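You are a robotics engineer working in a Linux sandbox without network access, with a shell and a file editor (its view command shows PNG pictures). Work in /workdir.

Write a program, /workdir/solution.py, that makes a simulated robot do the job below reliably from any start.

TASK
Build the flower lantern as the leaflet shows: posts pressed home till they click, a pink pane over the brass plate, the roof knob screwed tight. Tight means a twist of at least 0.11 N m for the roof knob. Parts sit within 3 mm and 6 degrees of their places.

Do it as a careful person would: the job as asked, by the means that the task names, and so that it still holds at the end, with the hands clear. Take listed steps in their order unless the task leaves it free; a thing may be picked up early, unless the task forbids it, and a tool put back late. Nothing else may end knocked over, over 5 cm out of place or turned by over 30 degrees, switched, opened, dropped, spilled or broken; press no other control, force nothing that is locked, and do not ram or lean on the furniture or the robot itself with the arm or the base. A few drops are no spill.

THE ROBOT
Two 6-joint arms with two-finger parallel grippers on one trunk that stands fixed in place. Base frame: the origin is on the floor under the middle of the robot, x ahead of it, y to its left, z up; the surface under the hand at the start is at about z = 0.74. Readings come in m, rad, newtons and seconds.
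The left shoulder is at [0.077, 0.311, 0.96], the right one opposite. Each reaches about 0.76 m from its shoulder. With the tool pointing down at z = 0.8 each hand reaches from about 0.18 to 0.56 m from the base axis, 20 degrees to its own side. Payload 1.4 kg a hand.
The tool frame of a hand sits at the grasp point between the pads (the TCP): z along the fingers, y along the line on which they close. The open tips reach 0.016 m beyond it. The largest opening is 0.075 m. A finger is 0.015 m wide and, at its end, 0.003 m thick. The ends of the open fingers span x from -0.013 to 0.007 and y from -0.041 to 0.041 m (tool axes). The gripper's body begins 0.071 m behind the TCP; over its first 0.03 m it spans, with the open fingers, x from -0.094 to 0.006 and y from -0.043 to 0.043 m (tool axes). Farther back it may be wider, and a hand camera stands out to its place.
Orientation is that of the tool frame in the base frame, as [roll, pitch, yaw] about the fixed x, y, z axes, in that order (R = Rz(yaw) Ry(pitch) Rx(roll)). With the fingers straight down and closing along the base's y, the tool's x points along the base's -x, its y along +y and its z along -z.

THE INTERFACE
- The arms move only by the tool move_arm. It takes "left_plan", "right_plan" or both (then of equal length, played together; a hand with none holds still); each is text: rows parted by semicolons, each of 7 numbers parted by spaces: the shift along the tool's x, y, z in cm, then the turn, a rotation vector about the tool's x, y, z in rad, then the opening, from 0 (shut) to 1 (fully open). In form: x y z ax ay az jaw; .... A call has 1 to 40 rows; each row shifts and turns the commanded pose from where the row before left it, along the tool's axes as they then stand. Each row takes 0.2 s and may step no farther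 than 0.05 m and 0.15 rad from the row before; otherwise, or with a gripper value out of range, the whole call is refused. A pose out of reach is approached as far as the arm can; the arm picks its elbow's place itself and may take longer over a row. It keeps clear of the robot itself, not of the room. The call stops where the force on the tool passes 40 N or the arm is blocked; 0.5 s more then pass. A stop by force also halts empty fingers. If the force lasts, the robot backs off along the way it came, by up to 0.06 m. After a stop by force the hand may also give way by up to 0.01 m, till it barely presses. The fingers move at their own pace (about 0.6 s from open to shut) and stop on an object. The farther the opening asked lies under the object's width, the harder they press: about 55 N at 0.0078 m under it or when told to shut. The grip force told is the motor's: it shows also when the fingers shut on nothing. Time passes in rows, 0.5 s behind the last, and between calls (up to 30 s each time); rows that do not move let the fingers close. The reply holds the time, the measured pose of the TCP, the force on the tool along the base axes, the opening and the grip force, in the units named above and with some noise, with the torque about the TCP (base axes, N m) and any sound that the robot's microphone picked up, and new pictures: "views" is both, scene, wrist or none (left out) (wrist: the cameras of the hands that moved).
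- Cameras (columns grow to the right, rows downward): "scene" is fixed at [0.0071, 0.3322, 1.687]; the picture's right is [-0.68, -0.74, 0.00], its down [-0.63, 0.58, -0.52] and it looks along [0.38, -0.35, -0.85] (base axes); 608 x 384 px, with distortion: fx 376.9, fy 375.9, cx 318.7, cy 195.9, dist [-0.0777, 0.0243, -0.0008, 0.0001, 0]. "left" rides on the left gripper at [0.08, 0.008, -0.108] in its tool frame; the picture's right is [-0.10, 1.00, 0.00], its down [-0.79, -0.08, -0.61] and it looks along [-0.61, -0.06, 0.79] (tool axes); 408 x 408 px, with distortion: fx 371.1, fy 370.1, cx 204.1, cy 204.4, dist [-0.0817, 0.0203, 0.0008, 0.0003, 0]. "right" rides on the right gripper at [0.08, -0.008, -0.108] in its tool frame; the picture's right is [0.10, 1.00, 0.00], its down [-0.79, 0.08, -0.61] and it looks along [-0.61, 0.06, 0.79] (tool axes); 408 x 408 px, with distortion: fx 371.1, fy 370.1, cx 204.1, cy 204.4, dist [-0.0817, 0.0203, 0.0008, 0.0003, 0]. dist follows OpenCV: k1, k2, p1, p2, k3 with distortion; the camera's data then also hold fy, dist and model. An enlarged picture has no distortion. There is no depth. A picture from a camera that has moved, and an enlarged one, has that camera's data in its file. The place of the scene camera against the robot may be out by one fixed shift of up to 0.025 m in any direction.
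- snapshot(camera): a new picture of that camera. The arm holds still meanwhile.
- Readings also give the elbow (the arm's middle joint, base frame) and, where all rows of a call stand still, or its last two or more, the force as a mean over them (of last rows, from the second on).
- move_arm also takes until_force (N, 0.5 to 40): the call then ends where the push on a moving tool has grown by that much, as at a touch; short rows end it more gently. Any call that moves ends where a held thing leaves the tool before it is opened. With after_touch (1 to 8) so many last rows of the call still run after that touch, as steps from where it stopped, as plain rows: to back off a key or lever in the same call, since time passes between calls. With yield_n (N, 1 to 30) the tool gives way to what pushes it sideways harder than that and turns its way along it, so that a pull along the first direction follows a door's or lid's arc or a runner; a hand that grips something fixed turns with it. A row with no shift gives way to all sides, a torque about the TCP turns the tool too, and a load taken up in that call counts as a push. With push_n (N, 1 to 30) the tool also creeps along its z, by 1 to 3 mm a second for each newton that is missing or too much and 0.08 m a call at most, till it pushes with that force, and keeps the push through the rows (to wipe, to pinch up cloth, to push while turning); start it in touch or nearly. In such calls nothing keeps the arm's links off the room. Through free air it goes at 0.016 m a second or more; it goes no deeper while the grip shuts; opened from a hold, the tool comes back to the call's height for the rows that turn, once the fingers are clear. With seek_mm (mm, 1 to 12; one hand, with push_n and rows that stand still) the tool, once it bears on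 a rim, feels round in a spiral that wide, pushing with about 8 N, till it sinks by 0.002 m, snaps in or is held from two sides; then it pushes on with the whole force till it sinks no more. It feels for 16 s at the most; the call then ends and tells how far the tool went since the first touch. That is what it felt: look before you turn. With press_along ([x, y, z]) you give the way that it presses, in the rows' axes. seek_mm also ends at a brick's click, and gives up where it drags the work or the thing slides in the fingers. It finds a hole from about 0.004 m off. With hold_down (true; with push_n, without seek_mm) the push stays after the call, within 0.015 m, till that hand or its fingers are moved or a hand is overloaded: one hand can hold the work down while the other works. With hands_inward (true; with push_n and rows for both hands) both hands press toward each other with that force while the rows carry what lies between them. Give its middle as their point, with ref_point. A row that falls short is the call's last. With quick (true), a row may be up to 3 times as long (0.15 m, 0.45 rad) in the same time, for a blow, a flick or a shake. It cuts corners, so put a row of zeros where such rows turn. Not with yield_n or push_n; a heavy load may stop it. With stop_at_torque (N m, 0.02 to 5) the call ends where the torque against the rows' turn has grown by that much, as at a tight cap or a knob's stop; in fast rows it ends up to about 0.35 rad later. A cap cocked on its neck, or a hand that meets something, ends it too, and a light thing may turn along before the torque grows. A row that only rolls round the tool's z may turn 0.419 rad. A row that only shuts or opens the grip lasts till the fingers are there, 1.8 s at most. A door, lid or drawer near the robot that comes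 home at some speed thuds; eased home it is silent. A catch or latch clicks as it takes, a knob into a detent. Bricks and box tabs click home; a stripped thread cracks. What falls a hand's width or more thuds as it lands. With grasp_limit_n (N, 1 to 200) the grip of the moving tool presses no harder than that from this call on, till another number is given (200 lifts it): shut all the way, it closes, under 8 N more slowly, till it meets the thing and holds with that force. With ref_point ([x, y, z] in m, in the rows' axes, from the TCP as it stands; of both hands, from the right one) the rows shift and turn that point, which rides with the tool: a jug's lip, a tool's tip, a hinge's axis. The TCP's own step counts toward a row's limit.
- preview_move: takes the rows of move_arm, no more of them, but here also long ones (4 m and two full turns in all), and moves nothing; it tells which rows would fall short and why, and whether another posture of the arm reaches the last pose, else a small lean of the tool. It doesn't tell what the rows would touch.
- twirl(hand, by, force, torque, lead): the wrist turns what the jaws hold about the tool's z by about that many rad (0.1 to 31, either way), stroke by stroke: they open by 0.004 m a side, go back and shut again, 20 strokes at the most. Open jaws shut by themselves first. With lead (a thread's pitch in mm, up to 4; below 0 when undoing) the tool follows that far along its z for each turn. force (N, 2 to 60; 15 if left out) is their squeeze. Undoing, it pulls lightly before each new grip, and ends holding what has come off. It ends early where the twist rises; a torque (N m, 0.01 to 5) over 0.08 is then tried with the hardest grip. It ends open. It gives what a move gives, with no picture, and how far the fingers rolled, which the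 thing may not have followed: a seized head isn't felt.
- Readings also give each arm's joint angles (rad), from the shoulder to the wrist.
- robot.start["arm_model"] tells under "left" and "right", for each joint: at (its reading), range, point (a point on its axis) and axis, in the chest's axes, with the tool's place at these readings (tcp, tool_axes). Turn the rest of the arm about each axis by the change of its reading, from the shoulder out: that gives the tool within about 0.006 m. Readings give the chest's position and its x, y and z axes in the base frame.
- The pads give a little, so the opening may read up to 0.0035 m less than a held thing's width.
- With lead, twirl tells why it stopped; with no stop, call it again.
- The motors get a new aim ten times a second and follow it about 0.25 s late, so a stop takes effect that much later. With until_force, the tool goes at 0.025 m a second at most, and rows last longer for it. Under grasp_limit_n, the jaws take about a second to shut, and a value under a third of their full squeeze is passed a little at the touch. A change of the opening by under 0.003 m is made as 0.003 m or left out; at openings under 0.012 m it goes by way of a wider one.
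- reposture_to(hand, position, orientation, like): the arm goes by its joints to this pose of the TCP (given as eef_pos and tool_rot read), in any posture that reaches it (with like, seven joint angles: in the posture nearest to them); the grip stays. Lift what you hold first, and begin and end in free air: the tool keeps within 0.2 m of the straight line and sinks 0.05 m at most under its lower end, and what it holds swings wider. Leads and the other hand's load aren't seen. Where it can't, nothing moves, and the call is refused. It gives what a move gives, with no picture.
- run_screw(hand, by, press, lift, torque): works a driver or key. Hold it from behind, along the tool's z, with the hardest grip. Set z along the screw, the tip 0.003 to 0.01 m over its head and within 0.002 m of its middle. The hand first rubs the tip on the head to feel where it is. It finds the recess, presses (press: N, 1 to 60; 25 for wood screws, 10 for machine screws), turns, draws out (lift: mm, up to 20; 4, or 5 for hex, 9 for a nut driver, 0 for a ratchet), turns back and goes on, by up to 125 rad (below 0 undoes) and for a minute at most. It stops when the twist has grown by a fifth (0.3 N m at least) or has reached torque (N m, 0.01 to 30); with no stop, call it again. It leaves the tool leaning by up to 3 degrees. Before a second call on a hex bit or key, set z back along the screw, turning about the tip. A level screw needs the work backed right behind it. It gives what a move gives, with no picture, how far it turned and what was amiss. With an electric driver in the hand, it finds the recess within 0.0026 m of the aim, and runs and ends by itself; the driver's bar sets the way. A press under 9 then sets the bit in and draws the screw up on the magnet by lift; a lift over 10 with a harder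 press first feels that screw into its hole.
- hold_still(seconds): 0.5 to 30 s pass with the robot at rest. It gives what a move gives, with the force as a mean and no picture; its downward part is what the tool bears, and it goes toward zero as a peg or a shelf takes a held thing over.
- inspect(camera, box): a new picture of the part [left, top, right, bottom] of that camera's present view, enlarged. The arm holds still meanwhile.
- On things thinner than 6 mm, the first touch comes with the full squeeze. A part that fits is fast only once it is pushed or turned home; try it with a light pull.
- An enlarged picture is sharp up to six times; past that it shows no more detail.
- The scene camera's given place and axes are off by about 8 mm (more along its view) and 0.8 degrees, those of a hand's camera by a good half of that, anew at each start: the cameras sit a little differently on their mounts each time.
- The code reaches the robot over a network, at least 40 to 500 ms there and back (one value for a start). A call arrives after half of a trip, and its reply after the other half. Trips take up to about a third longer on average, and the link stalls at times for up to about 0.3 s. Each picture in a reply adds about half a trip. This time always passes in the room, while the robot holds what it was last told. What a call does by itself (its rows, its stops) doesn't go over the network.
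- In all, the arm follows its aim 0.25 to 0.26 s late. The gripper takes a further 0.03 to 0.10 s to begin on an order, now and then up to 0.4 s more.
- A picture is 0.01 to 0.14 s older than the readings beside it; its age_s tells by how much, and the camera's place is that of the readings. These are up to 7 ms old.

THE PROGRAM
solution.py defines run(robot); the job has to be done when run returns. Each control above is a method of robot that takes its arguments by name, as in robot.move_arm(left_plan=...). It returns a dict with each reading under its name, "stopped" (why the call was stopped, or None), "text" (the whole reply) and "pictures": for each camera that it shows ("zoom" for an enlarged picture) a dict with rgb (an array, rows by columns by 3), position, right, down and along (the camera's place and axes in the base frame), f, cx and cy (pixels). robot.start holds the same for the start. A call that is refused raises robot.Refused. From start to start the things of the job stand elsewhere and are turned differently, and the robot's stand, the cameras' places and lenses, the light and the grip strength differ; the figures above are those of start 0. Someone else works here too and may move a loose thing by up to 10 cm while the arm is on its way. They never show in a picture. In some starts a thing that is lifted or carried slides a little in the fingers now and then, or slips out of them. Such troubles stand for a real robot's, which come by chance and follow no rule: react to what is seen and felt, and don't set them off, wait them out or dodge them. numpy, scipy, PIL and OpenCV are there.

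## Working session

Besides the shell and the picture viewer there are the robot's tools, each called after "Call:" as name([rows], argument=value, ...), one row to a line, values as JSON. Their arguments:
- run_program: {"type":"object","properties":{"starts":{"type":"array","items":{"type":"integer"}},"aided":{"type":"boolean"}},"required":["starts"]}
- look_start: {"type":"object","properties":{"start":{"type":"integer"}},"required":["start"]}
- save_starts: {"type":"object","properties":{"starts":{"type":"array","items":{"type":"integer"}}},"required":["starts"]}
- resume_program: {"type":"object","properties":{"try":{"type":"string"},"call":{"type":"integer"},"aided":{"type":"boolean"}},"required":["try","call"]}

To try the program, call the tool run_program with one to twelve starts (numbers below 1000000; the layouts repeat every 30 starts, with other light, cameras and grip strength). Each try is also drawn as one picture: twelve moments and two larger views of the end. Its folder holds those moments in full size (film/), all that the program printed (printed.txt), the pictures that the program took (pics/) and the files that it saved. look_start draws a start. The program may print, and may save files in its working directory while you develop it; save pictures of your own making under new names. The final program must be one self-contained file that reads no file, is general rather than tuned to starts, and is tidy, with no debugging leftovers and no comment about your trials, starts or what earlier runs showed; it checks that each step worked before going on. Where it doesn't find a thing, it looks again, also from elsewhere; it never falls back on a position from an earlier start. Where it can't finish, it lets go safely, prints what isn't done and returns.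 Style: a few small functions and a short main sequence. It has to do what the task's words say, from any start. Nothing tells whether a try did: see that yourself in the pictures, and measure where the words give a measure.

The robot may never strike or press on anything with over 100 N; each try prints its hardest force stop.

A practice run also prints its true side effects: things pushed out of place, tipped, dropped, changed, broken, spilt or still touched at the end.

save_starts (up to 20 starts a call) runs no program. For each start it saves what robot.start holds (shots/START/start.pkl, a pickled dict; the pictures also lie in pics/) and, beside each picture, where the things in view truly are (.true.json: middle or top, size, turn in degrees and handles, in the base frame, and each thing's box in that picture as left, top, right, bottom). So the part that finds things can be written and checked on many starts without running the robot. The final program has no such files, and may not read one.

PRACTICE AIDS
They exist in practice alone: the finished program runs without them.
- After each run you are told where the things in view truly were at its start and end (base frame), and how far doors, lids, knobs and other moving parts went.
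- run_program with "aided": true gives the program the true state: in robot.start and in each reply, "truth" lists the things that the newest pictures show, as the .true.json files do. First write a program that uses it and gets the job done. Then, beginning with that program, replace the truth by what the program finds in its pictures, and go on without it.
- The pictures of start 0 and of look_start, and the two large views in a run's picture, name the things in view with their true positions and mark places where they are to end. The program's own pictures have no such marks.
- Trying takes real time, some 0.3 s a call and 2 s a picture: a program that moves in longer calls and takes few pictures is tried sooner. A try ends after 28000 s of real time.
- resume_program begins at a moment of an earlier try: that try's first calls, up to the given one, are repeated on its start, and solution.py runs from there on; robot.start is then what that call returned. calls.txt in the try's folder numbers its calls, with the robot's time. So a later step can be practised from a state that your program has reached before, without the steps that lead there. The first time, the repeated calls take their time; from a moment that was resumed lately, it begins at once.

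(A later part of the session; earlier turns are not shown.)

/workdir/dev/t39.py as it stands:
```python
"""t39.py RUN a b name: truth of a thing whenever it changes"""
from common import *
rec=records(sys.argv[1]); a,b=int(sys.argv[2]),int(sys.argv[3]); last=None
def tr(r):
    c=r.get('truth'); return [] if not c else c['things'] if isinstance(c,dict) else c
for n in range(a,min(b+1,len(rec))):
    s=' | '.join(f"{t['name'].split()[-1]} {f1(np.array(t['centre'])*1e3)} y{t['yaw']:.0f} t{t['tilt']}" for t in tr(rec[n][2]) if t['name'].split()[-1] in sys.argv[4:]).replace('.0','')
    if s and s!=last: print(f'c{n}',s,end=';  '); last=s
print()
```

```bash
cd /workdir/dev && sed -n '373,411p' ../runs/049_start76/log.txt | grep "pushed\|aligned\|SAID\|SHIFT" | cut -c1-150; echo; ./sm 049_start95 | cut -c1-200; echo;  ./around 049_start95 "SAID" 50 2
```

```text
  aligned -0.3,-0.5,100.6,-0.3,-0.0,-0.1 -3.5,-1.2,-2.0
  pushed 5 -0.6,-0.8,89.0,-0.2,0.1,-0.2 0.4,-0.1,1.3
  aligned -0.6,0.5,99.5,-0.0,0.0,-0.1 0.6,-0.1,-1.5
  pushed 5 -0.6,0.3,89.1,0.0,-0.1,-0.2 0.6,-0.3,2.0
  aligned 0.0,-0.3,100.6,0.2,-0.1,0.1 -2.1,-1.5,-2.1
  pushed 5 0.2,-0.1,89.3,0.2,-0.3,-0.1 -0.5,-0.2,1.7
  aligned 0.2,-0.2,100.7,-0.0,0.2,-0.0 -1.0,-0.9,-2.4
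  pushed 5 -0.1,-0.5,90.5,-0.0,0.1,-0.0 0.3,0.2,1.8
  aligned 0.1,-0.1,99.3,0.1,0.0,-0.1 0.2,0.6,-3.3
  pushed 5 0.0,-0.7,89.6,0.1,-0.1,-0.1 -0.9,1.5,1.0
  SAID Trying again, as the pane did not go into its place. c 663


#finding c0 
  located base lead .77 1.47 14 0,0,11.8 lean .1 yaw 0
  located roof lead .39 1.09 14 -130.0,-312.0,31.0 lean .1 yaw 9.8
  located frame lead .73 1.46 14 -115.5,330.9,6.1 lean .6 yaw -37.1
  located candle lead .71 .52 14 -153.1,-166.9,22.1 lean .4 yaw 0
  located cup lead .60 .22 14 -95.0,176.1,9.9 lean .8 yaw 0
  located knob lead .62 .24 14 120.2,-140.5,5.6 lean 1.1 yaw 0
#cup c37 [r20.0] cup;[r10.0] cand;
#setting c89 [r10.0] base;
#posts c106 [l40.0] post;[r15.0](snap)[l20.0] post;[r15.0](snap)[l30.0](snap) post;[l20.0]
    c351 {'push_n': 5, 'seek_mm': 4} the left tool went since the first touch: [-.0002, .0001, 0]
  SAID Trying again, as the post has come out of its place. c 357
  FIND ['post'] c 357
  located post lead .73 1.03 3 on base -79.0,-35.1,68.8 lean .1 yaw 90.5 post;
#posts c364 [r10.0]
  SAID Trying again, as the post has come out of its place. c 403
  FIND ['post'] c 403
  located post lead .72 1.10 3 on base -86.8,-37.9,69.0 lean 0 yaw 3.6[r10.0]
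  SAID Trying again, as the base is not where it was. c 420
  FIND ['post', 'base'] c 420
  located base lead .06 .81 3 1.1,1.3,12.2 lean 1.1 yaw .8
  located base lead .20 .96 6 -214.5,-366.8,273.6 lean 5.0 yaw -14.7
  located base lead .19 .96 14 -214.5,-366.8,273.6 lean 5.0 yaw -14.7
  located base lead .19 .96 14 -214.5,-366.8,273.6 lean 5.0 yaw -14.7
  located base lead .18 .96 19 -214.5,-366.8,273.6 lean 5.0 yaw -14.7
  located base lead .18 .96 19 -214.5,-366.8,273.6 lean 5.0 yaw -14.7[r9.4]
    c463 {} stopped in row 3 (right hand): the force on the tool passed its limit at 46 N (the readings are from after the stop)
  SAID Trying again, as the post jammed on its way down. c 463
  FIND ['post', 'base'] c 463
  located base lead -.20 .50 0 -214.5,-366.8,273.6 lean 5.0 yaw -14.7
  located base lead -.20 .50 0 -214.5,-366.8,273.6 lean 5.0 yaw -14.7
  located base lead .03 .82 8 -126.8,-78.8,11.9 lean 1.0 yaw -.2
  located base lead .03 .79 11 -.5,-.8,12.1 lean .4 yaw -.4
  located base lead .03 .79 16 -.7,-.9,12.6 lean .3 yaw -.5
  located base lead .03 .78 19 -.6,-1.0,12.2 lean .4 yaw -.3[r9.2]
  SAID Trying again, as the post jammed on its way down. c 506
  FIND ['post', 'base'] c 506
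  located base lead -.20 .50 0 -214.5,-366.8,273.6 lean 5.0 yaw -14.7
  located base lead -.20 .50 0 -214.5,-366.8,273.6 lean 5.0 yaw -14.7
  located base lead .01 .82 8 -129.0,-67.0,11.6 lean 2.4 yaw -.1
  located base lead .06 .85 11 -210.3,-366.6,273.8 lean 3.4 yaw -15.1
  located base lead .05 .85 16 -210.3,-366.6,273.8 lean 3.4 yaw -15.1
  located base lead .05 .85 16 -210.3,-366.6,273.8 lean 3.4 yaw -15.1[r4.6]
  located post lead .32 .40 3 142.8,-82.8,7.0 lean 93.5 yaw -113.8
  located post lead .00 .00 14 170.1,-268.1,44.7 lean 2.6 yaw -5.9
  located post lead .04 .09 16 167.1,-92.3,-1.1 lean 92.2 yaw -87.8
  located post lead .08 .09 23 169.1,-212.3,2.7 lean 89.4 yaw -81.1
  located post lead .12 .12 25 169.3,-212.7,2.5 lean 89.6 yaw -79.1
  SAID Trying again, as no arm can bring the post to its place. c 601
  FIND ['post', 'base'] c 601
  located base lead -.20 .50 0 -214.5,-366.8,273.6 lean 5.0 yaw -14.7
  located base lead -.20 .50 0 -214.5,-366.8,273.6 lean 5.0 yaw -14.7
  located post lead .37 .13 2 143.7,-113.4,2.0 lean 90.1 yaw 87.2
  located post lead .29 .30 4 167.9,-212.3,4.1 lean 88.6 yaw -78.1
  located base lead .00 .79 15 -126.0,-83.4,12.6 lean .6 yaw .6
  located base lead .03 .78 18 -.6,.1,12.5 lean .2 yaw .1
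  located post lead .16 .32 18 168.7,-212.2,3.5 lean 89.2 yaw -77.8
  located post lead .14 .32 20 167.1,-212.2,4.3 lean 89.0 yaw -78.7
  located base lead .02 .77 27 -.7,-.1,12.5 lean .2 yaw .1
  located base lead .01 .77 30 -.7,-.1,12.6 lean .1 yaw .1
  located post lead .18 .32 30 167.7,-212.2,4.0 lean 89.0 yaw -78.2
  located post lead .15 .15 32 128.4,-371.5,12.1 lean 83.9 yaw 136.7
  SAID Trying again, as no arm can bring the post to its place. c 669
  FIND ['post', 'base'] c 669
  located base lead -.20 .50 0 -214.5,-366.8,273.6 lean 5.0 yaw -14.7
  located base lead -.20 .50 0 -214.5,-366.8,273.6 lean 5.0 yaw -14.7
  located post lead -.17 .03 0 on base -157.1,-330.6,325.6 lean 5.0 yaw -14.7
  located post lead .04 .04 1 187.1,-257.2,44.9 lean 1.1 yaw .3
  located base lead .01 .80 12 -126.4,-84.0,11.9 lean 1.1 yaw .5
  located base lead .04 .79 15 -.6,-.2,12.4 lean 0 yaw 0
  located post lead .60 .26 15 128.5,-372.7,11.9 lean 84.1 yaw 136.2
  located base lead .03 .78 22 -.8,-.4,12.8 lean .1 yaw -.2
  located base lead .02 .77 25 -.4,-.3,12.0 lean .2 yaw .1
  SAID Trying again, as no arm can bring the post to its place. c 723
  FIND ['post', 'base'] c 723
  located base lead -.20 .50 0 -214.5,-366.8,273.6 lean 5.0 yaw -14.7
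  located base lead -.20 .50 0 -214.5,-366.8,273.6 lean 5.0 yaw -14.7
  located post lead -.17 .03 0 on base -157.1,-330.6,325.6 lean 5.0 yaw -14.7
  located post lead .10 .09 1 147.6,-200.2,7.6 lean 87.7 yaw 132.5
  located base lead .00 .79 12 -.7,.2,12.5 lean .3 yaw 0
  located base lead .01 .78 15 -125.3,-74.8,11.5 lean .2 yaw .5
  located post lead .06 .12 15 157.1,-84.6,-1.6 lean 101.8 yaw -118.1
  located post lead .04 .04 18 171.4,-268.3,44.8 lean 2.5 yaw -5.5
  located base lead .01 .77 25 -128.3,-84.8,12.8 lean .3 yaw .2
  located base lead .02 .76 28 -.5,-.2,12.0 lean .5 yaw .1
  located post lead .12 .12 28 170.5,-212.2,1.8 lean 89.0 yaw -81.5
  located post lead .53 .40 30 125.1,-375.0,12.2 lean 83.9 yaw 135.8
  SAID Stopped, as no arm can bring the post to its place. Not done: posts, panes, frame and roof, knob. c 787
END c 789 cpu 4763 real 10493

  n0266 watch l board 82/93  1.2,-.8,.8,0,.3,.1 | base 35/50 -.2,.5,0,0,0,1.6 | post 85/119 .1,.1,0,0,0,.1
  settled base .64 0,.1,0,0,0,.1
  n0273 watch l board 96/103  1.6,-.3,.5,0,.3,0 | base 51/53 0,-.3,0,0,0,.2 | post 86/119 0,0,0,0,0,.1
  settled base .76 0,0,0,0,0,0
  n0280 watch l board 100/106  1.4,.1,.1,-.1,.3,-.1 | base 43/55 0,-.1,0,0,0,0 | post 83/119 0,0,0,0,0,.1
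  settled base .66 -.2,.3,0,0,0,-.4
  n0284 watch l board 101/105  1.3,.6,.4,-.2,.2,-.1 | base 45/54 .2,-.1,0,0,0,0 | post 83/120 0,0,0,0,0,0
  settled base .70 .1,.2,0,0,0,.5
  n0289 watch l board 104/106  1.1,.1,-.1,0,.2,-.1 | base 46/55 -.2,-.1,0,0,0,0 | post 84/120 .1,0,0,0,0,0
  settled base .73 0,0,0,0,0,0
  aligned -1.0,.1,12.3,.1,.1,0 .1,1.2,-1.6
  pushed 5 -.3,-.3,2.6,0,0,-.1 -5.8,9.2,-.4
  n0292 watch l board 80/85  .4,.4,.3,-.1,0,0 | base 22/30 .2,0,0,0,0,.2 | post 53/87 0,0,0,0,0,0
  entered -.6,-.3,2.2,0,-.1,-.2 -5.8,9.2,-.4
    c293 move_arm {'push_n': 5} heard: snap
  pushed 5 -.1,0,-1.2,.1,-.2,-.2 -5.2,7.2,4.6
  sunk -.1,0,-1.2,.1,-.2,-.2 -5.2,7.2,4.6
  n0297 release l board 86/92  .7,-1.2,.9,.1,.2,.1 | base 27/32 .3,0,0,0,0,0
  settled post .89 -.7,.3,1.0,-.1,.3,.2
  FINAL post -.4,-.3,.2,0,0,0
== post c 297 t 436.1
  chose left  tilt 20.0 -3.1,0,73.4 headings 0,-89.3
  n0298 pick l board 73/74  -.2,-.7,-.6,.2,-.1,-.1
  settled post .88 -1.4,.3,.1,.3,.5,-.2
  n0302 pick l board 68/76  0,-.8,-.1,.2,0,0
  picked True .019 .6,.2,.8,.3,.3,-.2
  n0307 watch l board 47/51  .5,.7,.3,-.2,.1,-.1 | base 74/108 -.4,-.1,0,0,0,-.6 | post 70/104 0,0,0,0,0,0
  n0311 watch l board 46/50  0,-.1,-.1,0,0,0 | base 100/162 -.4,-.4,0,0,0,-.4 | post 95/131 .1,0,0,0,0,.1
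  settled base .60 -.1,-.1,0,0,0,.1
  n0322 watch l board 45/48  .3,.3,0,-.1,.1,0 | base 102/157 -.1,-.1,0,0,0,0 | post 98/130 0,0,0,0,0,.1
  settled base .61 0,0,0,0,0,0
  n0328 watch l board 44/48  0,-.6,0,.1,0,0 | base 105/156 .3,.3,0,0,0,.1 | post 97/130 0,0,0,0,0,0
  settled base .62 0,0,0,0,0,0
  aligned .8,-.5,13.0,-.1,-.1,0 -3.0,2.6,-.8
  pushed 5 1.0,-.3,8.7,-.1,-.2,0 2.9,-2.5,7.6
  n0331 watch l board 34/37  -.6,.2,-.4,-.1,-.1,0 | base 72/109 .1,.2,0,0,0,-.4 | post 76/103 0,0,0,0,0,0
  n0336 watch l board 46/49  .8,-.3,.2,.1,.2,0 | base 107/164 -.2,-.3,0,0,0,.3 | post 97/131 .1,0,0,0,0,0
  settled base .62 0,0,0,0,0,0
  n0344 watch l board 46/49  1.3,.8,.2,-.1,.2,-.2 | base 103/164 -.1,-.1,0,0,0,0 | post 100/130 0,0,0,0,0,0
  settled base .62 0,0,0,0,0,0
  n0349 watch l board 45/47  .1,.2,0,0,0,0 | base 104/160 .1,-.1,0,0,0,.1 | post 100/130 0,0,0,0,0,0
  settled base .60 0,0,0,0,0,0
  aligned -.6,0,12.7,0,.1,.2 4.2,-4.1,.4
    c351 move_arm {'push_n': 5, 'seek_mm': 4} the left tool went since the first touch: [-.0002, .0001, 0]
  pushed 5 -.7,-.3,.3,.4,0,-.2 -2.4,3.1,6.3
  n0352 watch l board 29/33  -.5,.7,-.2,-.1,-.1,0 | base 70/111 .2,.1,0,0,0,-.4 | post 68/96 .1,0,0,0,-.1,0
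  entered .4,0,.8,.5,-.2,.3 -2.4,3.1,6.3
  sunk .4,0,.8,.5,-.2,.3 -2.4,3.1,6.3
  n0357 release l board 48/54  0,-.9,-.2,.1,.1,.2 | base 80/124 .3,-.3,0,0,0,.7
  settled post .91 .4,.2,-.2,-.6,.3,.8
  SAID Trying again, as the post has come out of its place. c 357
  FIND ['post'] c 357
  settled post .90 -.3,1.4,-.5,-.1,0,-1.0
```

```bash
cd /workdir/dev && ./lg 049_start101 "##### knob" 70 170 | grep -v "settled knob"; echo; ./lg 049_start92 "##### knob" 50 170 | grep -v "settled knob"
```

```text
##### knob c 556 cpu 241 real 1910
  chose right  tilt 0 0,0,28.0 headings 165.0,134.7
  n0557 pick r board 115/115  1.4,.2,.8,0,0,0
  picked False .0438 146.0,63.1,33.9,-175.9,23.2,-1.5
  chose right  tilt 0 0,0,28.0 headings 179.9,134.7
  n0559 pick r board 111/111  -.4,.4,2.0,-.1,-.2,0
  n0565 pick r board 93/93  -.9,-.4,1.1,0,-.2,-.1
  SHIFTED .8,.2,-10.7,0,-.1,0
  SHIFTED -.1,.4,-9.0,0,0,0
  SHIFTED -.1,.1,-1.4,0,0,0
  picked True .0261 -1.8,.8,-18.9,.1,-.3,-.2
  SHIFTED -.2,.1,-1.4,0,0,0
  n0574 watch r board 180/180  -.3,-.4,.8,0,-.1,0 | roof 100/148 0,-.1,0,0,0,-.1 | base 0/0 0,0,0,0,0,0 | knob 9/34 0,0,0,0,0,0
  n0579 watch r board 159/160  -.7,-.2,.3,0,-.1,-.1 | roof 135/211 -.2,0,0,0,0,0 | base 0/0 0,0,0,0,0,0 | knob 12/68 0,-.1,0,0,0,0
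  n0587 watch r board 163/163  .2,-.2,.1,0,0,.1 | roof 133/212 .2,.1,0,0,0,0 | base 0/0 0,0,0,0,0,0 | knob 17/68 -.1,-.1,0,0,.1,0
  aligned .2,-.5,11.0,0,0,0 3.5,4.2,1.3
  pushed 5 -.1,-1.4,.2,-.1,.1,0 2.9,3.5,2.1
  n0590 watch r board 150/150  0,-.2,.1,0,0,0 | roof 103/145 0,0,0,0,0,0 | base 0/0 0,0,0,0,0,0 | knob 11/34 0,0,0,0,0,0
  entered -.1,-1.2,.2,-.1,.1,0 2.9,3.5,2.1
  rolled -183.4 False [-.04, .02, .03] 4.3,3.2,1.5
    c592 move_arm {} heard: thud
  n0594 regrip r board 114/115  -.1,-.3,.5,0,0,0 | roof 116/147 0,0,0,0,0,0 | base 5/5 0,0,0,0,0,0 | knob 4/38 0,0,0,0,0,0
  SAID Trying again, as the knob or the roof has come out of its place. c 594
  FIND ['knob', 'base', 'roof'] c 594
  n0597 look_from r board 505/563  .2,.3,.2,0,.1,-.1
  n0599 look_from r board 322/338  0,-.2,-.1,0,0,-.1
  n0601 look_from r board 141/145  .3,-.3,-.2,.1,.1,.1
  settled base .50 .2,.2,0,.1,0,0
  settled base .24 7.0,2.5,.2,.3,.2,-.5
  settled base .50 .4,1.1,0,0,0,-.7
  settled base .30 -10.3,-3.2,.3,-.3,.3,-1.9
  settled base .26 -.6,11.1,-.1,1.9,.1,2.3
  settled base .21 -6.2,5.5,.6,5.2,-1.1,-1.0
  settled base .21 1.2,-7.7,7.0,-3.9,-1.8,-.2
  located base lead .26 1.00 3 on None -124.6,-97.6,12.0 lean 0 yaw -.7
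  n0603 look_from r board 501/557  -.1,.3,-.2,0,-.1,-.1
  n0605 look_from r board 280/286  -.1,0,.1,0,0,-.2
  n0607 look_from r board 137/141  .2,-.4,.1,.1,.1,.1
  settled roof .51 -.2,-.2,.1,0,-.1,0
  settled roof .51 .1,-.5,.2,.2,0,.1
  settled roof .36 -1.0,8.2,-2.0,6.2,1.2,.8
  settled roof .30 4.8,-.5,-1.3,6.0,1.9,-2.3
  settled roof .33 -2.9,-1.1,-.5,.5,1.7,.5
  settled roof .27 -9.2,-8.2,.4,1.9,-.4,-4.1
  settled roof .51 -125.1,-98.4,128.2,0,0,-.3
  settled roof .31 -123.9,-98.8,133.7,-.3,-2.0,.5
  located roof lead .34 1.04 6 on frame -125.1,-98.4,159.2 lean 0 yaw 89.7
  n0609 look_from r board 491/548  .1,.5,0,-.1,0,-.1
  n0611 look_from r board 282/289  -.2,-.1,0,0,0,-.1
  n0613 look_from r board 136/137  .1,-.4,.2,.1,.1,.1
  located knob lead .72 .10 9 on None 22.4,134.7,12.4 lean 179.3 yaw -99.0
  n0616 look_from l board 212/212  .1,-.8,-.1,.1,0,.2
  n0618 look_from l board 235/248  .1,.2,.1,0,.2,-.1
  n0620 look_from l board 462/492  -1.1,.1,-.3,-.1,-.1,0

##### knob c 638 cpu 260 real 2515
  chose right  tilt 0 0,0,28.0 headings -14.8,119.9
  n0640 pick r board 161/162  -2.1,-1.0,-.3,.1,-.2,.1
  n0642 pick r board 166/168  1.6,.5,0,0,0,-.3
  n0646 pick r board 111/115  -.3,-.7,.6,.1,0,0
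  SHIFTED -.7,.4,3.0,0,0,0
  picked True .0263 .3,-.2,2.6,.3,.3,.2
  SHIFTED -.2,.1,-12.1,0,0,0
  n0651 watch r board 190/192  -.9,0,.1,0,-.2,-.1 | roof 126/152 -.1,.2,0,0,0,-.1 | base 0/13 0,0,0,0,0,0 | knob 14/27 0,0,0,0,0,0
  n0658 watch r board 195/198  .6,-.3,-.2,.1,-.1,0 | roof 165/212 -.2,.3,0,0,0,0 | base 4/15 0,0,0,0,0,0 | knob 21/54 0,0,0,0,0,0
  n0663 watch r board 194/197  .3,.1,0,0,0,.1 | roof 164/213 0,-.1,0,0,0,0 | base 0/15 0,0,0,0,0,0 | knob 23/54 0,0,0,0,0,0
  aligned -.1,.4,10.9,0,.1,0 .9,-.7,1.4
  pushed 5 .2,.5,-.2,.3,0,0 3.3,.9,2.6
  n0666 watch r board 176/178  .2,-.1,-.1,0,0,0 | roof 134/155 .1,0,0,0,0,0 | base 0/15 0,0,0,0,0,0 | knob 15/26 0,0,0,0,0,0
  entered 0,.6,-.1,.2,.1,0 3.3,.9,2.6
  rolled -182.6 False [-.03, 0, .02] 4.6,2.5,3.0
    c668 move_arm {} heard: thud
  n0671 regrip r board 130/131  -.1,-.4,.3,.1,-.1,0 | roof 124/148 0,0,0,0,0,0 | base 0/0 0,0,0,0,0,0 | knob 5/30 0,0,0,0,0,0
  SAID Trying again, as the knob or the roof has come out of its place. c 671
  FIND ['roof', 'knob', 'base'] c 671
  n0674 look_from r board 493/505  .2,.7,-.1,-.1,0,-.2
  n0676 look_from r board 553/580  .3,.1,-.2,0,.1,-.1
  n0678 look_from r board 50/50  .2,0,-.1,0,0,-.1
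  settled base .68 .3,-.1,-.1,0,0,.1
  settled base .36 .6,1.3,-.1,.7,-.4,-.3
  settled base .68 2.1,1.9,0,0,0,-.3
  settled base .37 -1.3,5.8,.1,-1.5,-.8,3.5
  settled base .33 -6.3,7.5,-1.0,.3,-.5,.9
  settled base .38 7.2,.4,-.1,3.1,-.1,2.7
  settled base .31 -3.5,-11.9,2.0,-1.3,1.3,-.7
  located base lead .33 1.18 3 on None -122.8,-213.6,12.0 lean .1 yaw -.3
  n0680 look_from r board 477/496  .1,.5,-.4,-.1,0,-.1
  n0682 look_from r board 549/572  -.2,.1,.1,0,0,-.1
  n0684 look_from r board 43/50  0,-.1,0,0,0,-.1
  settled roof .68 .2,-.2,0,.1,0,.1
  settled roof .68 .3,.2,.1,0,0,.1
  settled roof .37 -5.7,4.8,.4,-1.0,.9,-.7
  settled roof .47 -5.1,-8.1,.7,2.7,.5,1.5
  settled roof .39 -.6,12.2,-1.2,6.2,-.3,3.4
  settled roof .46 -2.4,-8.4,-1.4,1.3,-7.3,-1.8
  settled roof .68 -123.3,-214.4,128.2,0,0,-.2
  settled roof .34 -121.6,-215.4,132.9,-.8,-2.0,.8
  located roof lead .50 1.21 6 on frame -123.3,-214.4,159.2 lean 0 yaw -.2
  n0686 look_from r board 489/505  0,.5,-.4,-.1,-.1,-.2
  n0688 look_from r board 552/575  .1,.1,-.1,0,0,-.1
  n0690 look_from r board 45/45  -.2,-.1,0,0,-.1,-.1
```

```bash
cd /workdir/dev && cat t58.py; python3 t58.py $(ls ../runs | grep 049_) 2>&1 | cut -c1-170 | head -90
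```

```text
"""t58.py RUNS: every SHIFTED with the height and lean errors after it, and true slides by kind of call"""
from common import *
import re
def tr(r):
    c=r.get('truth'); return [] if not c else c['things'] if isinstance(c,dict) else c
H={'post':59,'pane':49,'cup':10,'candle':30.5,'frame':5.5,'roof':35,'knob':14,'base':15}
for g in sys.argv[1:]:
  for d in sorted(glob.glob(f'/workdir/runs/{g}*')):
    run=os.path.basename(d); rec=records(run)
    if len(rec)<50 or not tr(rec[5][2]) and not tr(rec[6][2]) and not tr(rec[0][2]): continue
    L=open(d+'/log.txt').read().split('\n'); ev={}
    for i,l in enumerate(L):
        if l.startswith('  SHIFTED'):
            m=re.match(r'  n(\d+)',L[i+1])
            if m: ev[int(m[1])]=(np.array([float(x) for x in l.split()[1].split(',')]),[x.split()[0] for x in L[max(0,i-2):i]][-1])
    R=Replay(run); W=World(R)
    o=next(np.array(t['centre']) for r in rec for t in tr(r[2]) if t['name']=='lantern base'); o[2]=.748
    for n,tag,st in read_states(run):
        k=[c for c in ev if abs(c-n)<=0]
        if tag!='look' or not k: continue
        load_state(W,st)
        for a in W.arms:
            p=a.held
            if p is None or p.holder is not a: continue
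            a.read([r[2] for r in rec[:n+1] if 'left_opening' in r[2]][-1])
            c=apply(p.T,H[p.name]*MM*EZ)
            ts=[t for t in tr(rec[n][2]) if t['name'].split()[-1]==p.name]
            if not ts: continue
            t=min(ts,key=lambda t:np.linalg.norm(np.array(t['centre'])-o-c))
            e=(np.array(t['centre'])-o-c)/MM
            s,prev=ev[n]
            print(run,n,p.name,a.side[0],'after',prev,'shift',f1(s[[0,2,4]]),f"| dz after {e[2]:.1f} before {e[2]+s[2]:.1f} | tilt true {t['tilt']} est {lean_of(p.T)/DEG:.1f}")
049_start101 574 knob r after picked shift -0.2,-1.4,-0.0 | dz after 22.1 before 20.7 | tilt true 3 est 0.6
049_start76 182 post l after n0176 shift 0.0,-1.1,-0.0 | dz after 0.8 before -0.3 | tilt true 0 est 0.3
049_start76 474 pane r after picked shift 0.1,-4.2,0.0 | dz after -2.3 before -6.5 | tilt true 1 est 0.5
049_start76 534 pane r after settled shift -0.0,-1.5,-0.0 | dz after -5.8 before -7.3 | tilt true 1 est 0.3
049_start76 572 pane r after entered shift -0.1,1.4,0.0 | dz after -6.4 before -5.0 | tilt true 1 est 0.1
049_start76 575 pane r after n0572 shift 0.1,-4.3,-0.0 | dz after -2.9 before -7.2 | tilt true 1 est 0.1
049_start76 951 frame l after pushed shift -0.7,1.2,1.8 | dz after 2.1 before 3.3 | tilt true 0 est 0.1
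049_start76 971 frame l after pushed shift -0.4,0.6,1.9 | dz after 1.9 before 2.5 | tilt true 1 est 1.1
049_start76 1014 frame l after pushed shift -1.0,0.9,3.5 | dz after 1.6 before 2.5 | tilt true 0 est 0.3
049_start76 1025 frame l after n1014 shift -3.0,1.0,-0.0 | dz after -0.6 before 0.4 | tilt true 1 est 0.2
049_start76 1049 frame l after pushed shift -0.7,0.1,1.9 | dz after 2.1 before 2.2 | tilt true 3 est 3.1
049_start76 1114 frame l after chose shift -1.8,0.3,-0.7 | dz after 1.6 before 1.9 | tilt true 1 est 0.5
049_start76 1142 frame l after picked shift 0.8,-0.4,-0.2 | dz after -1.7 before -2.1 | tilt true 1 est 0.4
049_start76 1192 frame l after pushed shift -0.6,1.3,1.0 | dz after 2.2 before 3.5 | tilt true 0 est 0.3
049_start76 1237 frame l after pushed shift -0.5,1.0,3.2 | dz after 1.6 before 2.6 | tilt true 3 est 2.3
049_start76 1247 frame l after n1237 shift -4.1,1.2,-0.5 | dz after 1.0 before 2.2 | tilt true 0 est 0.6
049_start76 1271 frame l after pushed shift -0.6,0.3,-0.7 | dz after 3.2 before 3.5 | tilt true 3 est 3.3
049_start76 1282 frame l after n1271 shift -2.1,0.7,-0.2 | dz after 0.1 before 0.8 | tilt true 0 est 0.4
049_start76 1309 frame l after pushed shift -0.6,0.8,0.8 | dz after 2.1 before 2.9 | tilt true 4 est 3.9
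049_start76 1373 frame l after chose shift -2.0,-0.2,-0.9 | dz after 3.6 before 3.4 | tilt true 1 est 0.1
049_start76 1469 frame r after pushed shift 0.0,0.9,-0.9 | dz after 0.2 before 1.1 | tilt true 2 est 1.3
049_start76 1478 frame r after n1469 shift -2.3,1.7,-0.2 | dz after -0.1 before 1.6 | tilt true 0 est 0.0
049_start76 1489 frame r after pushed shift -0.3,0.5,3.0 | dz after 0.5 before 1.0 | tilt true 0 est 0.6
049_start76 1525 frame r after pushed shift -0.2,0.7,2.9 | dz after -0.2 before 0.5 | tilt true 1 est 0.8
049_start76 1552 frame r after pushed shift -0.4,1.7,2.4 | dz after 0.4 before 2.1 | tilt true 4 est 3.2
049_start76 1602 frame r after chose shift 0.2,-0.8,0.1 | dz after -0.3 before -1.1 | tilt true 0 est 0.7
049_start76 1670 frame r after pushed shift -0.0,0.9,0.1 | dz after 0.3 before 1.2 | tilt true 3 est 2.4
049_start76 1695 frame r after pushed shift -0.4,1.1,1.6 | dz after 0.3 before 1.4 | tilt true 3 est 2.6
049_start76 1722 frame r after pushed shift -0.1,0.4,0.9 | dz after 1.2 before 1.6 | tilt true 0 est 0.4
049_start76 1749 frame r after pushed shift -0.1,-0.1,1.6 | dz after 0.5 before 0.4 | tilt true 2 est 2.1
049_start78 71 cup r after pushed shift 2.4,-0.3,-3.5 | dz after 0.1 before -0.2 | tilt true 3 est 3.6
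049_start78 169 post r after n0166 shift 0.1,0.9,-0.0 | dz after -2.6 before -1.7 | tilt true 1 est 0.2
049_start78 232 post l after picked shift 0.2,-1.9,-0.1 | dz after -0.5 before -2.4 | tilt true 1 est 0.7
049_start78 292 post l after picked shift -0.4,-0.9,0.2 | dz after 0.6 before -0.3 | tilt true 0 est 0.4
049_start78 378 pane r after picked shift -1.6,-6.4,0.3 | dz after -0.7 before -7.1 | tilt true 2 est 0.3
049_start78 514 frame r after picked shift -0.7,-0.9,0.5 | dz after 0.5 before -0.4 | tilt true 1 est 0.3
049_start84 406 pane r after picked shift 0.4,-1.2,-0.1 | dz after 1.1 before -0.1 | tilt true 1 est 0.6
049_start84 832 pane r after chose shift 0.3,-1.1,-0.1 | dz after -0.0 before -1.1 | tilt true 0 est 0.3
049_start89 193 post r after pushed shift 0.1,0.9,-0.0 | dz after -0.5 before 0.4 | tilt true 2 est 2.9
049_start89 597 pane r after picked shift 0.7,0.2,-0.3 | dz after 0.5 before 0.7 | tilt true 1 est 0.5
049_start89 645 frame l after picked shift 0.0,-3.1,-0.3 | dz after 0.8 before -2.3 | tilt true 1 est 0.8
049_start92 214 post l after settled shift 0.1,-0.9,-0.0 | dz after 0.3 before -0.6 | tilt true 1 est 0.1
049_start92 620 roof l after picked shift 0.2,-0.5,-0.1 | dz after 0.5 before -0.0 | tilt true 1 est 1.0
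049_start92 651 knob r after picked shift -0.2,-12.1,0.0 | dz after 9.0 before -3.1 | tilt true 3 est 0.6
049_start92 738 knob l after picked shift 9.7,1.2,-0.0 | dz after 9.1 before 10.3 | tilt true 91 est 90.1
049_start93 170 post l after pushed shift 0.0,0.1,0.0 | dz after -0.3 before -0.2 | tilt true 2 est 2.4
049_start93 349 pane r after picked shift -0.6,-4.4,0.1 | dz after -1.7 before -6.1 | tilt true 1 est 0.0
049_start94 47 cup r after picked shift -0.3,0.7,0.2 | dz after -0.8 before -0.1 | tilt true 0 est 0.3
049_start94 233 post l after pushed shift -0.0,-1.2,0.0 | dz after 3.0 before 1.8 | tilt true 3 est 3.1
049_start94 248 post l after settled shift 0.2,1.4,-0.0 | dz after -2.4 before -1.0 | tilt true 1 est 0.2
049_start94 464 pane r after picked shift -1.4,1.2,0.4 | dz after -1.0 before 0.2 | tilt true 1 est 0.6
049_start94 708 knob r after n0705 shift 0.3,3.5,-0.0 | dz after -0.6 before 2.9 | tilt true 2 est 0.1
049_start94 730 knob r after pushed shift 0.5,-0.8,-0.0 | dz after 1.3 before 0.5 | tilt true 0 est 0.3
049_start95 260 post l after picked shift 0.6,-0.6,-0.0 | dz after -1.0 before -1.6 | tilt true 1 est 0.5
049_start95 462 post r after chose shift 0.2,2.6,-0.2 | dz after 4.1 before 6.7 | tilt true 15 est 6.8
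049_start95 505 post r after chose shift 5.6,5.7,-4.6 | dz after 0.7 before 6.4 | tilt true 6 est 5.5
049_start97 549 frame l after picked shift 0.4,-0.8,-0.5 | dz after 1.0 before 0.2 | tilt true 1 est 0.8
049_start98 47 cup r after picked shift -0.6,0.7,0.1 | dz after -0.8 before -0.1 | tilt true 0 est 0.2
049_start98 163 post l after n0157 shift 0.0,-1.7,-0.0 | dz after 0.4 before -1.3 | tilt true 0 est 0.2
049_start98 190 post l after n0177 shift 0.1,-0.6,-0.0 | dz after 0.4 before -0.2 | tilt true 1 est 0.2
049_start98 405 pane r after picked shift -0.6,0.3,0.1 | dz after 1.7 before 2.0 | tilt true 1 est 0.5
049_start98 723 pane r after chose shift -0.1,-1.0,0.1 | dz after 0.1 before -0.9 | tilt true 0 est 0.3
049_start99 460 pane r after picked shift -0.4,1.3,0.1 | dz after -1.7 before -0.4 | tilt true 0 est 0.2
049_start99 520 frame l after picked shift 0.4,-0.9,-0.6 | dz after 0.2 before -0.7 | tilt true 1 est 0.9
```

```bash
cd /workdir/dev && python3 t39.py 049_start95 340 470 base | cut -c1-1500; awk '/c 364/,/c 420/' ../runs/049_start95/log.txt | grep -v "look_from\|settled base" | sed 's/-0\.0\b/0/g; s/\b0\.0\b/0/g; s/\b0\./\./g' | cut -c1-160 | head -70
```

```text
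c340 base 369,-130,763 y-90 t0;  c369 base 368,-131,763 y-87 t0;  c371 base 370,-135,781 y-87 t1;  c373 base 370,-130,783 y-93 t1;  c375 base 368,-131,778 y-93 t2;  c377 base 368,-131,776 y-93 t2;  c380 base 369,-131,774 y-92 t2;  c381 base 369,-132,776 y-91 t2;  c383 base 367,-132,775 y-91 t2;  c386 base 368,-132,779 y-90 t2;  c387 base 365,-133,776 y-90 t2;  c388 base 366,-133,776 y-89 t2;  c392 base 366,-134,777 y-88 t2;  c395 base 367,-135,778 y-87 t2;  c396 base 366,-135,777 y-87 t2;  c399 base 365,-135,768 y-87 t2;  c400 base 364,-135,768 y-87 t2;  c401 base 364,-135,763 y-87 t0;  c417 base 367,-132,778 y-87 t1;  c419 base 365,-135,780 y-84 t0;  c421 base 214,-471,932 y-90 t8;  c424 base 214,-471,931 y-90 t8;  c428 base 214,-471,931 y-90 t7;  c434 base 215,-470,930 y-90 t7;  c450 base 216,-470,930 y-89 t6;  c461 base 288,-314,774 y-91 t15;  c463 base 286,-314,769 y-90 t13;  c464 base 225,-465,914 y-90 t6;  c465 base 225,-464,913 y-90 t6;  
== post c 364 t 542.5
  FINAL post 1.1,.3,-.2,.1,0,.4
##### posts c 364 cpu 218 real 1589
== post c 364 t 542.5
  chose right  tilt 10.0 0,-1.6,73.0 headings 5.6,.2
  n0365 pick r board 194/199  .3,.7,-.2,-.1,0,-.1
  settled post .81 -1.4,.9,-.2,.6,.2,1.1
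  n0369 pick r board 123/123  .2,-.1,-.3,0,0,.1
  SHIFTED -.2,1.1,.7,.8,.1,0
  picked True .0194 1.7,-.5,-.1,.1,1.3,-.1
  n0374 watch r board 134/151  .2,0,.2,.1,0,-.2 | base 20/54 -.5,-.1,0,0,0,.7 | post 80/145 0,0,0,0,0,0
  n0378 watch r board 153/161  -.3,-.8,.1,.1,0,.2 | base 26/82 -.3,-1.2,0,0,0,1.3 | post 106/191 0,.1,0,0,0,0
  n0384 watch r board 144/147  .4,-.3,.6,.1,.1,-.1 | base 15/63 .2,-.1,0,0,0,1.5 | post 104/190 0,.1,0,.1,0,0
  n0390 watch r board 142/148  .2,-.4,.2,0,.1,0 | base 30/82 -.3,0,0,0,0,1.3 | post 102/190 .1,0,.1,0,-.1,0
  n0393 watch r board 146/151  -.4,-.8,-.1,.1,-.1,.1 | base 27/81 0,-.9,0,0,0,.9 | post 104/191 0,0,0,0,-.1,0
  n0397 watch r board 144/152  -.3,-.1,-.1,0,-.1,0 | base 30/81 -.2,-.5,0,0,0,1.2 | post 101/190 0,.1,0,0,0,0
  aligned .2,.3,13.5,.3,-.1,-1.6 .9,0,-3.5
  pushed 5 -.7,-1.1,4.7,.2,-.1,-1.3 .5,-1.3,-1.7
  n0400 watch r board 134/134  -.1,-.6,.1,0,0,.1 | base 17/51 -.7,.9,0,0,0,.2 | post 66/128 0,0,0,0,0,0
  entered 1.1,-.5,4.6,.1,-.1,-1.7 .5,-1.3,-1.7
  sunk 1.1,-.5,4.6,.1,-.1,-1.7 .5,-1.3,-1.7
  n0403 release r board 204/210  .3,.2,.3,0,.1,-.1 | base 23/62 -.7,1.3,0,0,0,-1.0
  settled post .73 .8,-1.8,-4.4,-.1,.2,.8
  SAID Trying again, as the post has come out of its place. c 403
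  FIND ['post'] c 403
  settled post .88 -4.2,-2.5,.1,0,0,-3.6
  settled post .12 -10.7,1.5,0,-.2,-.3,-.2
  settled post .89 2.3,-3.1,0,0,0,-3.2
  settled post .68 0,0,-1.3,0,0,7.8
  settled post .31 -.7,7.5,-2.0,.8,.9,1.0
  settled post .28 -16.0,-9.0,15.2,148.3,-.3,1.1
  settled post .89 -86.8,-37.9,16.0,0,0,3.5
  settled post .65 -86.8,-38.0,25.5,-.1,0,3.6
  located post lead .72 1.10 3 on base -86.8,-37.9,69.0 lean 0 yaw 3.6
== post c 409 t 611.0
  chose right  tilt 10.0 -1.6,0,73.0 headings 3.6,6.8
  n0410 pick r board 252/260  .4,.6,-.4,0,0,-.1
  settled post .86 -.3,0,0,0,.1,.3
  n0415 pick r board 166/172  .1,.4,-.3,0,0,0
  SHIFTED .8,0,.1,0,-.4,-.1
  picked True .019 -.7,0,.6,-.2,.6,-.3
  n0420 watch r board 187/200  -.5,-.8,.9,0,0,.1 | base 7/51 -1.6,1.1,0,0,0,-1.4 | post 84/139 0,0,0,0,0,0
  SAID Trying again, as the base is not where it was. c 420
```

```bash
cd /workdir/dev && grep -h -o "SAID.*" ../runs/04*/log.txt | cut -c1-90 | sed 's/ c [0-9]*$//' | sort | uniq -c | sort -rn | head -30; grep -l "has come out" ../runs/04*/log.txt; for s in 76 89; do grep -A14 "candle has come out" ../runs/049_start$s/log.txt | grep "settled\|located" | cut -c1-120 | head -8; done; ls ../runs/049_start101/n057* ../runs/049_start92/n06[45]*; cat mont.py
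```

```text
    964 SAID   SAID   SAID   SAID   SAID   SAID   SAID   SAID   SAID   SAID   SAID   SAID   SAID  
     37 SAID The lantern is built.
      9 SAID Trying again, as the pane did not go into its place.
      9 SAID Trying again, as no arm can bring the post to its place.
      7 SAID Trying again, as no arm can bring the knob to its place.
      6 SAID Trying again, as the pane jammed on its way down.
      4 SAID Trying again, as the post does not sit in its place.
      4 SAID Trying again, as the post did not go into its place.
      4 SAID Trying again, as the left arm found no free way.
      4 SAID Trying again, as the knob or the roof has come out of its place.
      3 SAID Trying again, as the right arm found no free way.
      3 SAID Trying again, as the post has come out of its place.
      3 SAID Trying again, as the pane found nothing to stand on.
      3 SAID Trying again, as the knob is not where it was.
      3 SAID Trying again, as the knob is not on its stud.
      3 SAID Trying again, as the frame did not go into its place.
      3 SAID Trying again, as the candle was not found.
      3 SAID Trying again, as the candle has come out of its place.
      3 SAID Trying again, as the base is not where it was.
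      3 SAID Stopped, as no arm can bring the post to its place. Not done: posts, panes, frame and
      2 SAID Trying again, as the roof is not where it was.
      2 SAID Trying again, as the post jammed on its way down.
      2 SAID Trying again, as the cup is not where it was.
      2 SAID Trying again, as the candle is not where it was.
      2 SAID Trying again, as the base slipped out of the fingers.
      2 SAID Stopped, as the pane jammed on its way down. Not done: panes, frame and roof, knob. c
      2 SAID Stopped, as the pane did not go into its place. Not done: panes, frame and roof, knob
      2 SAID Stopped, as no arm can bring the knob to its place. Not done: knob.
      2 SAID ##### finding the parts c 0 cpu 0 real 0
      2 SAID   SAID ##### finding the parts c 0 cpu 0 real 0 c 0
../runs/046_start90/log.txt
../runs/047_start90/log.txt
../runs/048_start79/log.txt
../runs/048_start89/log.txt
../runs/049_start101/log.txt
../runs/049_start76/log.txt
../runs/049_start89/log.txt
../runs/049_start92/log.txt
../runs/049_start95/log.txt
  settled candle 0.14 -0.1,-9.2,-0.2,-0.3,0.1,0.0
  settled candle 0.11 -0.6,0.5,-0.7,-0.4,-0.7,0.0
  settled candle 0.31 8.9,7.7,2.0,-0.1,-9.6,-0.1
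  settled candle 0.40 8.7,8.8,1.8,-0.7,-9.4,-0.4
  settled candle 0.34 1.0,-7.6,1.0,0.7,2.0,0.4
  settled candle 0.41 0.9,8.0,1.0,0.9,2.3,0.4
  settled candle 0.46 0.1,0.3,-2.2,-1.7,-0.9,-0.0
  settled candle 0.54 -0.7,12.4,0.5,0.9,-0.1,-0.0
  settled candle 0.72 0.9,-0.8,-0.4,-0.3,0.9,-0.0
  settled candle 0.74 1.2,0.4,-0.2,0.0,1.0,0.0
  settled candle 0.21 1.4,-7.3,-0.4,0.8,-2.4,0.0
  settled candle 0.20 0.1,7.1,-2.2,2.6,1.0,-0.1
  settled candle 0.28 -27.7,-16.2,-123.1,32.4,0.4,-0.2
  settled candle 0.73 -126.6,-28.1,27.7,0.4,1.2,-0.0
  settled candle 0.12 -124.5,-27.4,44.1,0.6,-0.9,0.0
  located candle lead 0.57 0.47 3 on cup -126.0,-28.3,49.8 lean 0.9 yaw -16.4
../runs/049_start101/n0574a.jpg
../runs/049_start101/n0579a.jpg
../runs/049_start101/n0579b.jpg
../runs/049_start92/n0640a.jpg
../runs/049_start92/n0642a.jpg
../runs/049_start92/n0646a.jpg
../runs/049_start92/n0651a.jpg
../runs/049_start92/n0658a.jpg
../runs/049_start92/n0658b.jpg
#!/usr/bin/env python3
import sys,cv2,numpy as np,os
def mont(ims,out,cols=3,size=None):
    if size: ims=[cv2.resize(i,(size,int(size*i.shape[0]/i.shape[1])),interpolation=cv2.INTER_AREA if size<i.shape[1] else cv2.INTER_CUBIC) for i in ims]
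    h=max(i.shape[0] for i in ims);w=max(i.shape[1] for i in ims)
    ims=[cv2.copyMakeBorder(i,0,h-i.shape[0],0,w-i.shape[1],0) for i in ims]
    while len(ims)%cols: ims.append(np.zeros_like(ims[0]))
    cv2.imwrite(out,np.vstack([np.hstack(ims[i:i+cols]) for i in range(0,len(ims),cols)]))
if __name__=='__main__':
    ims=[]
    for f in filter(os.path.exists,sys.argv[4:]):
        i=cv2.imread(f); cv2.putText(i,os.path.basename(f)[:-4],(3,12),0,0.45,(0,255,255),1); ims.append(i)
    mont(ims,'/workdir/v/'+sys.argv[1]+'.png',int(sys.argv[2]),int(sys.argv[3]))
```

```bash
cd /workdir/dev && cat t64.py t65.py | head -120; ls eps | wc -l; ls eps | head -5
```

```text
"""t64.py K N: sequential hold tracking against truth"""
from t60 import *
out=[]
for W,arm,part,e,view in episodes(int(sys.argv[1]),int(sys.argv[2]),sys.argv[3:] or None):
    hold=grip(W,arm,part,view); row=[]
    for i,v in enumerate(e['views'][:7]):
        view=goto(W,arm,part,v,hold); e0=err(part,v)
        if np.linalg.norm(e0)>25: break
        follow_hold(W,arm,view,i==0); d=step_of(inv(hold)@part.local)/spread(1,1); hold=part.local
        row.append((v['n'],v['pushed'],e0[2],err(part,v)[2],v['tilt'],lean_of(part.T)/DEG,d[2],d[4],err(part,v)@turn(heading(arm.T)*EZ)[:,0],e0@turn(heading(arm.T)*EZ)[:,0]))
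    out.append((e['run'],e['name'],arm.side[0],row))
pickle.dump(out,open(f'/workdir/dev/seq{sys.argv[1]}.pkl','wb'))
import pickle,numpy as np,collections
D=pickle.load(open('seq0.pkl','rb'))+pickle.load(open('seq1.pkl','rb')); c=collections.Counter()
for run,name,side,row in D:
    c[name]+=1
    if any(abs(r[3])>2.7 or abs(r[4]-r[5])>2.6 for r in row):
        c[name+' bad']+=1
        print(run,name,side,' '.join(f"{'P'*r[1]}{r[0]}:{r[3]:.0f}/{r[4]}-{r[5]:.0f}"+(f"({r[6]:.0f},{r[7]:.0f})" if abs(r[6])>1 or abs(r[7])>1 else '') for r in row))
print(c)
for n in ('post','pane','knob','candle','cup','frame','roof'):
    R=[row for run,name,side,row in D if name==n and len(row)>2 and row[0][4]<6]
    if R: print(n,*[f"\n  view {k}: dz {np.mean([r[k][3] for r in R]):.2f}+-{np.std([r[k][3] for r in R]):.2f} ahead {np.mean([r[k][8] for r in R]):.2f}+-{np.std([r[k][8] for r in R]):.2f} (before {np.mean([r[k][9] for r in R]):.2f}+-{np.std([r[k][9] for r in R]):.2f}) lean {np.mean([r[k][5]-r[k][4] for r in R]):.2f}" for k in (0,2)])
36
042_start100.pkl
042_start87.pkl
043_start109.pkl
043_start62.pkl
043_start63.pkl
```

```bash
cd /workdir/dev && cat t59.py t60.py; python3 mont.py k1 3 520 ../runs/049_start101/n0565a.jpg ../runs/049_start101/n0574a.jpg ../runs/049_start101/n0579b.jpg ../runs/049_start92/n0646a.jpg ../runs/049_start92/n0651a.jpg ../runs/049_start92/n0658b.jpg
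```

```text
"""t59.py RUNS: episodes of a held part -> /tmp/eps/RUN.pkl"""
from common import *
import re
os.makedirs('/workdir/dev/eps',exist_ok=True)
def tr(r):
    c=r.get('truth'); return [] if not c else c['things'] if isinstance(c,dict) else c
H={'post':59,'pane':49,'cup':10,'candle':30.5,'frame':5.5,'roof':35,'knob':14,'base':15}
for g in sys.argv[1:]:
  for d in sorted(glob.glob(f'/workdir/runs/{g}*')):
    run=os.path.basename(d); rec=records(run)
    if len(rec)<50 or not any(tr(r[2]) for r in rec[:8]) or not rec[3][2]['pictures'] and not rec[4][2]['pictures'] and not rec[5][2]['pictures']: continue
    L=open(d+'/log.txt').read().split('\n'); kind={}; pushed=False
    for i,l in enumerate(L):
        m=re.match(r'  n(\d+) (\w+)',l)
        if l.startswith('  pushed') or l.startswith('  aligned') and float(l.split(',')[-1])>8: pushed=True
        if l.startswith('  picked'): pushed=False
        if m: kind[int(m[1])]=(m[2],pushed)
    R=Replay(run); W=World(R)
    o=next(np.array(t['centre']) for r in rec for t in tr(r[2]) if t['name']=='lantern base'); o[2]=.748
    S=[(n,st) for n,tag,st in read_states(run) if tag=='look']; eps=[]; cur=None
    def picture(n,side):
        for k in (n,n+1):
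            if k<len(rec) and rec[k][0]=='snapshot' and side in rec[k][2]['pictures']: return k,rec[k][2]['pictures'][side]
    def reply(n): return {k:v for k,v in [r[2] for r in rec[:n+1] if 'left_opening' in r[2]][-1].items() if k not in('pictures','truth')}
    for i,(n,st) in enumerate(S):
        held=[(j,a['held']) for j,a in enumerate(st['arms']) if a['held'] is not None and st['parts'][a['held']][1] is not None]
        if not held or kind.get(n,('',))[0]!='watch':
            if kind.get(n,('',))[0] in('pick','release'): cur=None
            continue
        j,ip=held[0]; side=('left','right')[j]
        if cur is None:
            n0,st0=S[i-1]
            if kind.get(n0,('',))[0]!='pick': continue
            cur=dict(run=run,arm=j,part=ip,pick=(n0,st0,reply(n0),picture(n0,side)[1]),views=[]); eps.append(cur)
        name=st['parts'][ip][2][0]; load_state(W,st); a=W.arms[j]; a.read(reply(n)); p=a.held
        c=apply(p.T,H[name]*MM*EZ); ts=[t for t in tr(rec[n][2]) if t['name'].split()[-1]==name]
        if not ts: continue
        t=min(ts,key=lambda t:np.linalg.norm(np.array(t['centre'])-o-c))
        cur['name']=name
        cur['views'].append(dict(n=n,st=st,reply=reply(n),pic=picture(n,side)[1],zooms=[r[2]['pictures']['zoom'] for r in __import__('itertools').takewhile(lambda r:r[0]=='inspect',rec[picture(n,side)[0]+1:])],centre=np.array(t['centre'])-o,tilt=t['tilt'],pushed=kind[n][1]))
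    eps=[e for e in eps if e['views']]
    pickle.dump((rec[0][2],eps),open(f'/workdir/dev/eps/{run}.pkl','wb')); print(run,len(eps),sum(len(e['views']) for e in eps),end='; ')
"""t60.py K N: features of slide hypotheses"""
from common import *
H={'post':59,'pane':49,'cup':10,'candle':30.5,'frame':5.5,'roof':35,'knob':14,'base':15}
class Rb:
    def __init__(s,start): s.start=unpack(start)
def pic(p): return {**p,'rgb':cv2.imdecode(p['rgb'],1)}
def episodes(k=0,N=1,names=None):
    for f in sorted(glob.glob('/workdir/dev/eps/*.pkl'))[k::N]:
        start,eps=pickle.load(open(f,'rb')); W=World(Rb(start))
        for e in eps:
            if names and e['name'] not in names: continue
            allt=[W.board]+W.posts+W.panes+W.loose+W.arms
            n0,st,reply,p=e['pick']; load_state(W,st); arm=W.arms[e['arm']]; arm.read(reply); part=allt[e['part']]
            if lean_of(part.T)>.3: continue
            yield W,arm,part,e,View(pic(p),arm.mount,arm)
def grip(W,arm,part,view):
    W.look(arm,view=view); arm.held=part; part.hand_to(arm)
    centred=moved(part.local,-apply(part.local,part.centre)[1]*EY) if part.name!='frame' else part.local
    W.settle([view],part,[(centred,in_hand(arm,.7,1.5,1),8,0)])
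    return part.local
def goto(W,arm,part,v,local):
    load_state(W,v['st']); arm.read(v['reply']); part.local=local
    return View(pic(v['pic']),arm.mount,arm)
def err(part,v): return (v['centre']-apply(part.T,H[part.name]*MM*EZ))/MM
SL=np.arange(-4.5,19,1.5)
if __name__=='__main__':
  out=[]
  for W,arm,part,e,view in episodes(int(sys.argv[1]),int(sys.argv[2]),('post','pane','knob','candle','cup','frame','roof')):
    hold=grip(W,arm,part,view)
    vs=[v for v in e['views'] if not v['pushed']][:2]+[v for v in e['views'] if v['pushed']][:1]
    for v in vs:
        view=goto(W,arm,part,v,hold); e0=err(part,v); hyp=[]
        if np.linalg.norm(e0)>25: continue
        for s in SL:
            part.local=moved(hold,-s*MM*arm.T[2,:3])
            fit=Fit({part:in_hand(arm,.7,.2,.3)},W.things()).refine([view],[part],(5,2.5))
            if not fit.edges: hyp.append(None); continue
            ed=fit.edges[0]; rows,m,w=ed.equations(.7)
            k=np.abs(ed.places-(ed.places-0)).argmin(1)
            local=apply(inv(view.T),apply(part.T,ed.points)); off=((view.pixels(local)-ed.origin)*ed.normal).sum(1)
            hyp.append(dict(miss=(ed.places-off[:,None]).astype('f4'),sure=ed.sure.astype('f4'),weight=ed.weight.astype('f4'),gain=(rows[:,2]*MM).astype('f4'),index=ed.index,err=err(part,v)))
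        out.append(dict(run=e['run'],n=v['n'],name=e['name'],side=arm.side,pushed=v['pushed'],e0=e0,tilt=v['tilt'],hyp=hyp,first=v is e['views'][0]))
  pickle.dump(out,open(f'/workdir/dev/hyp{sys.argv[1]}.pkl','wb'))
```

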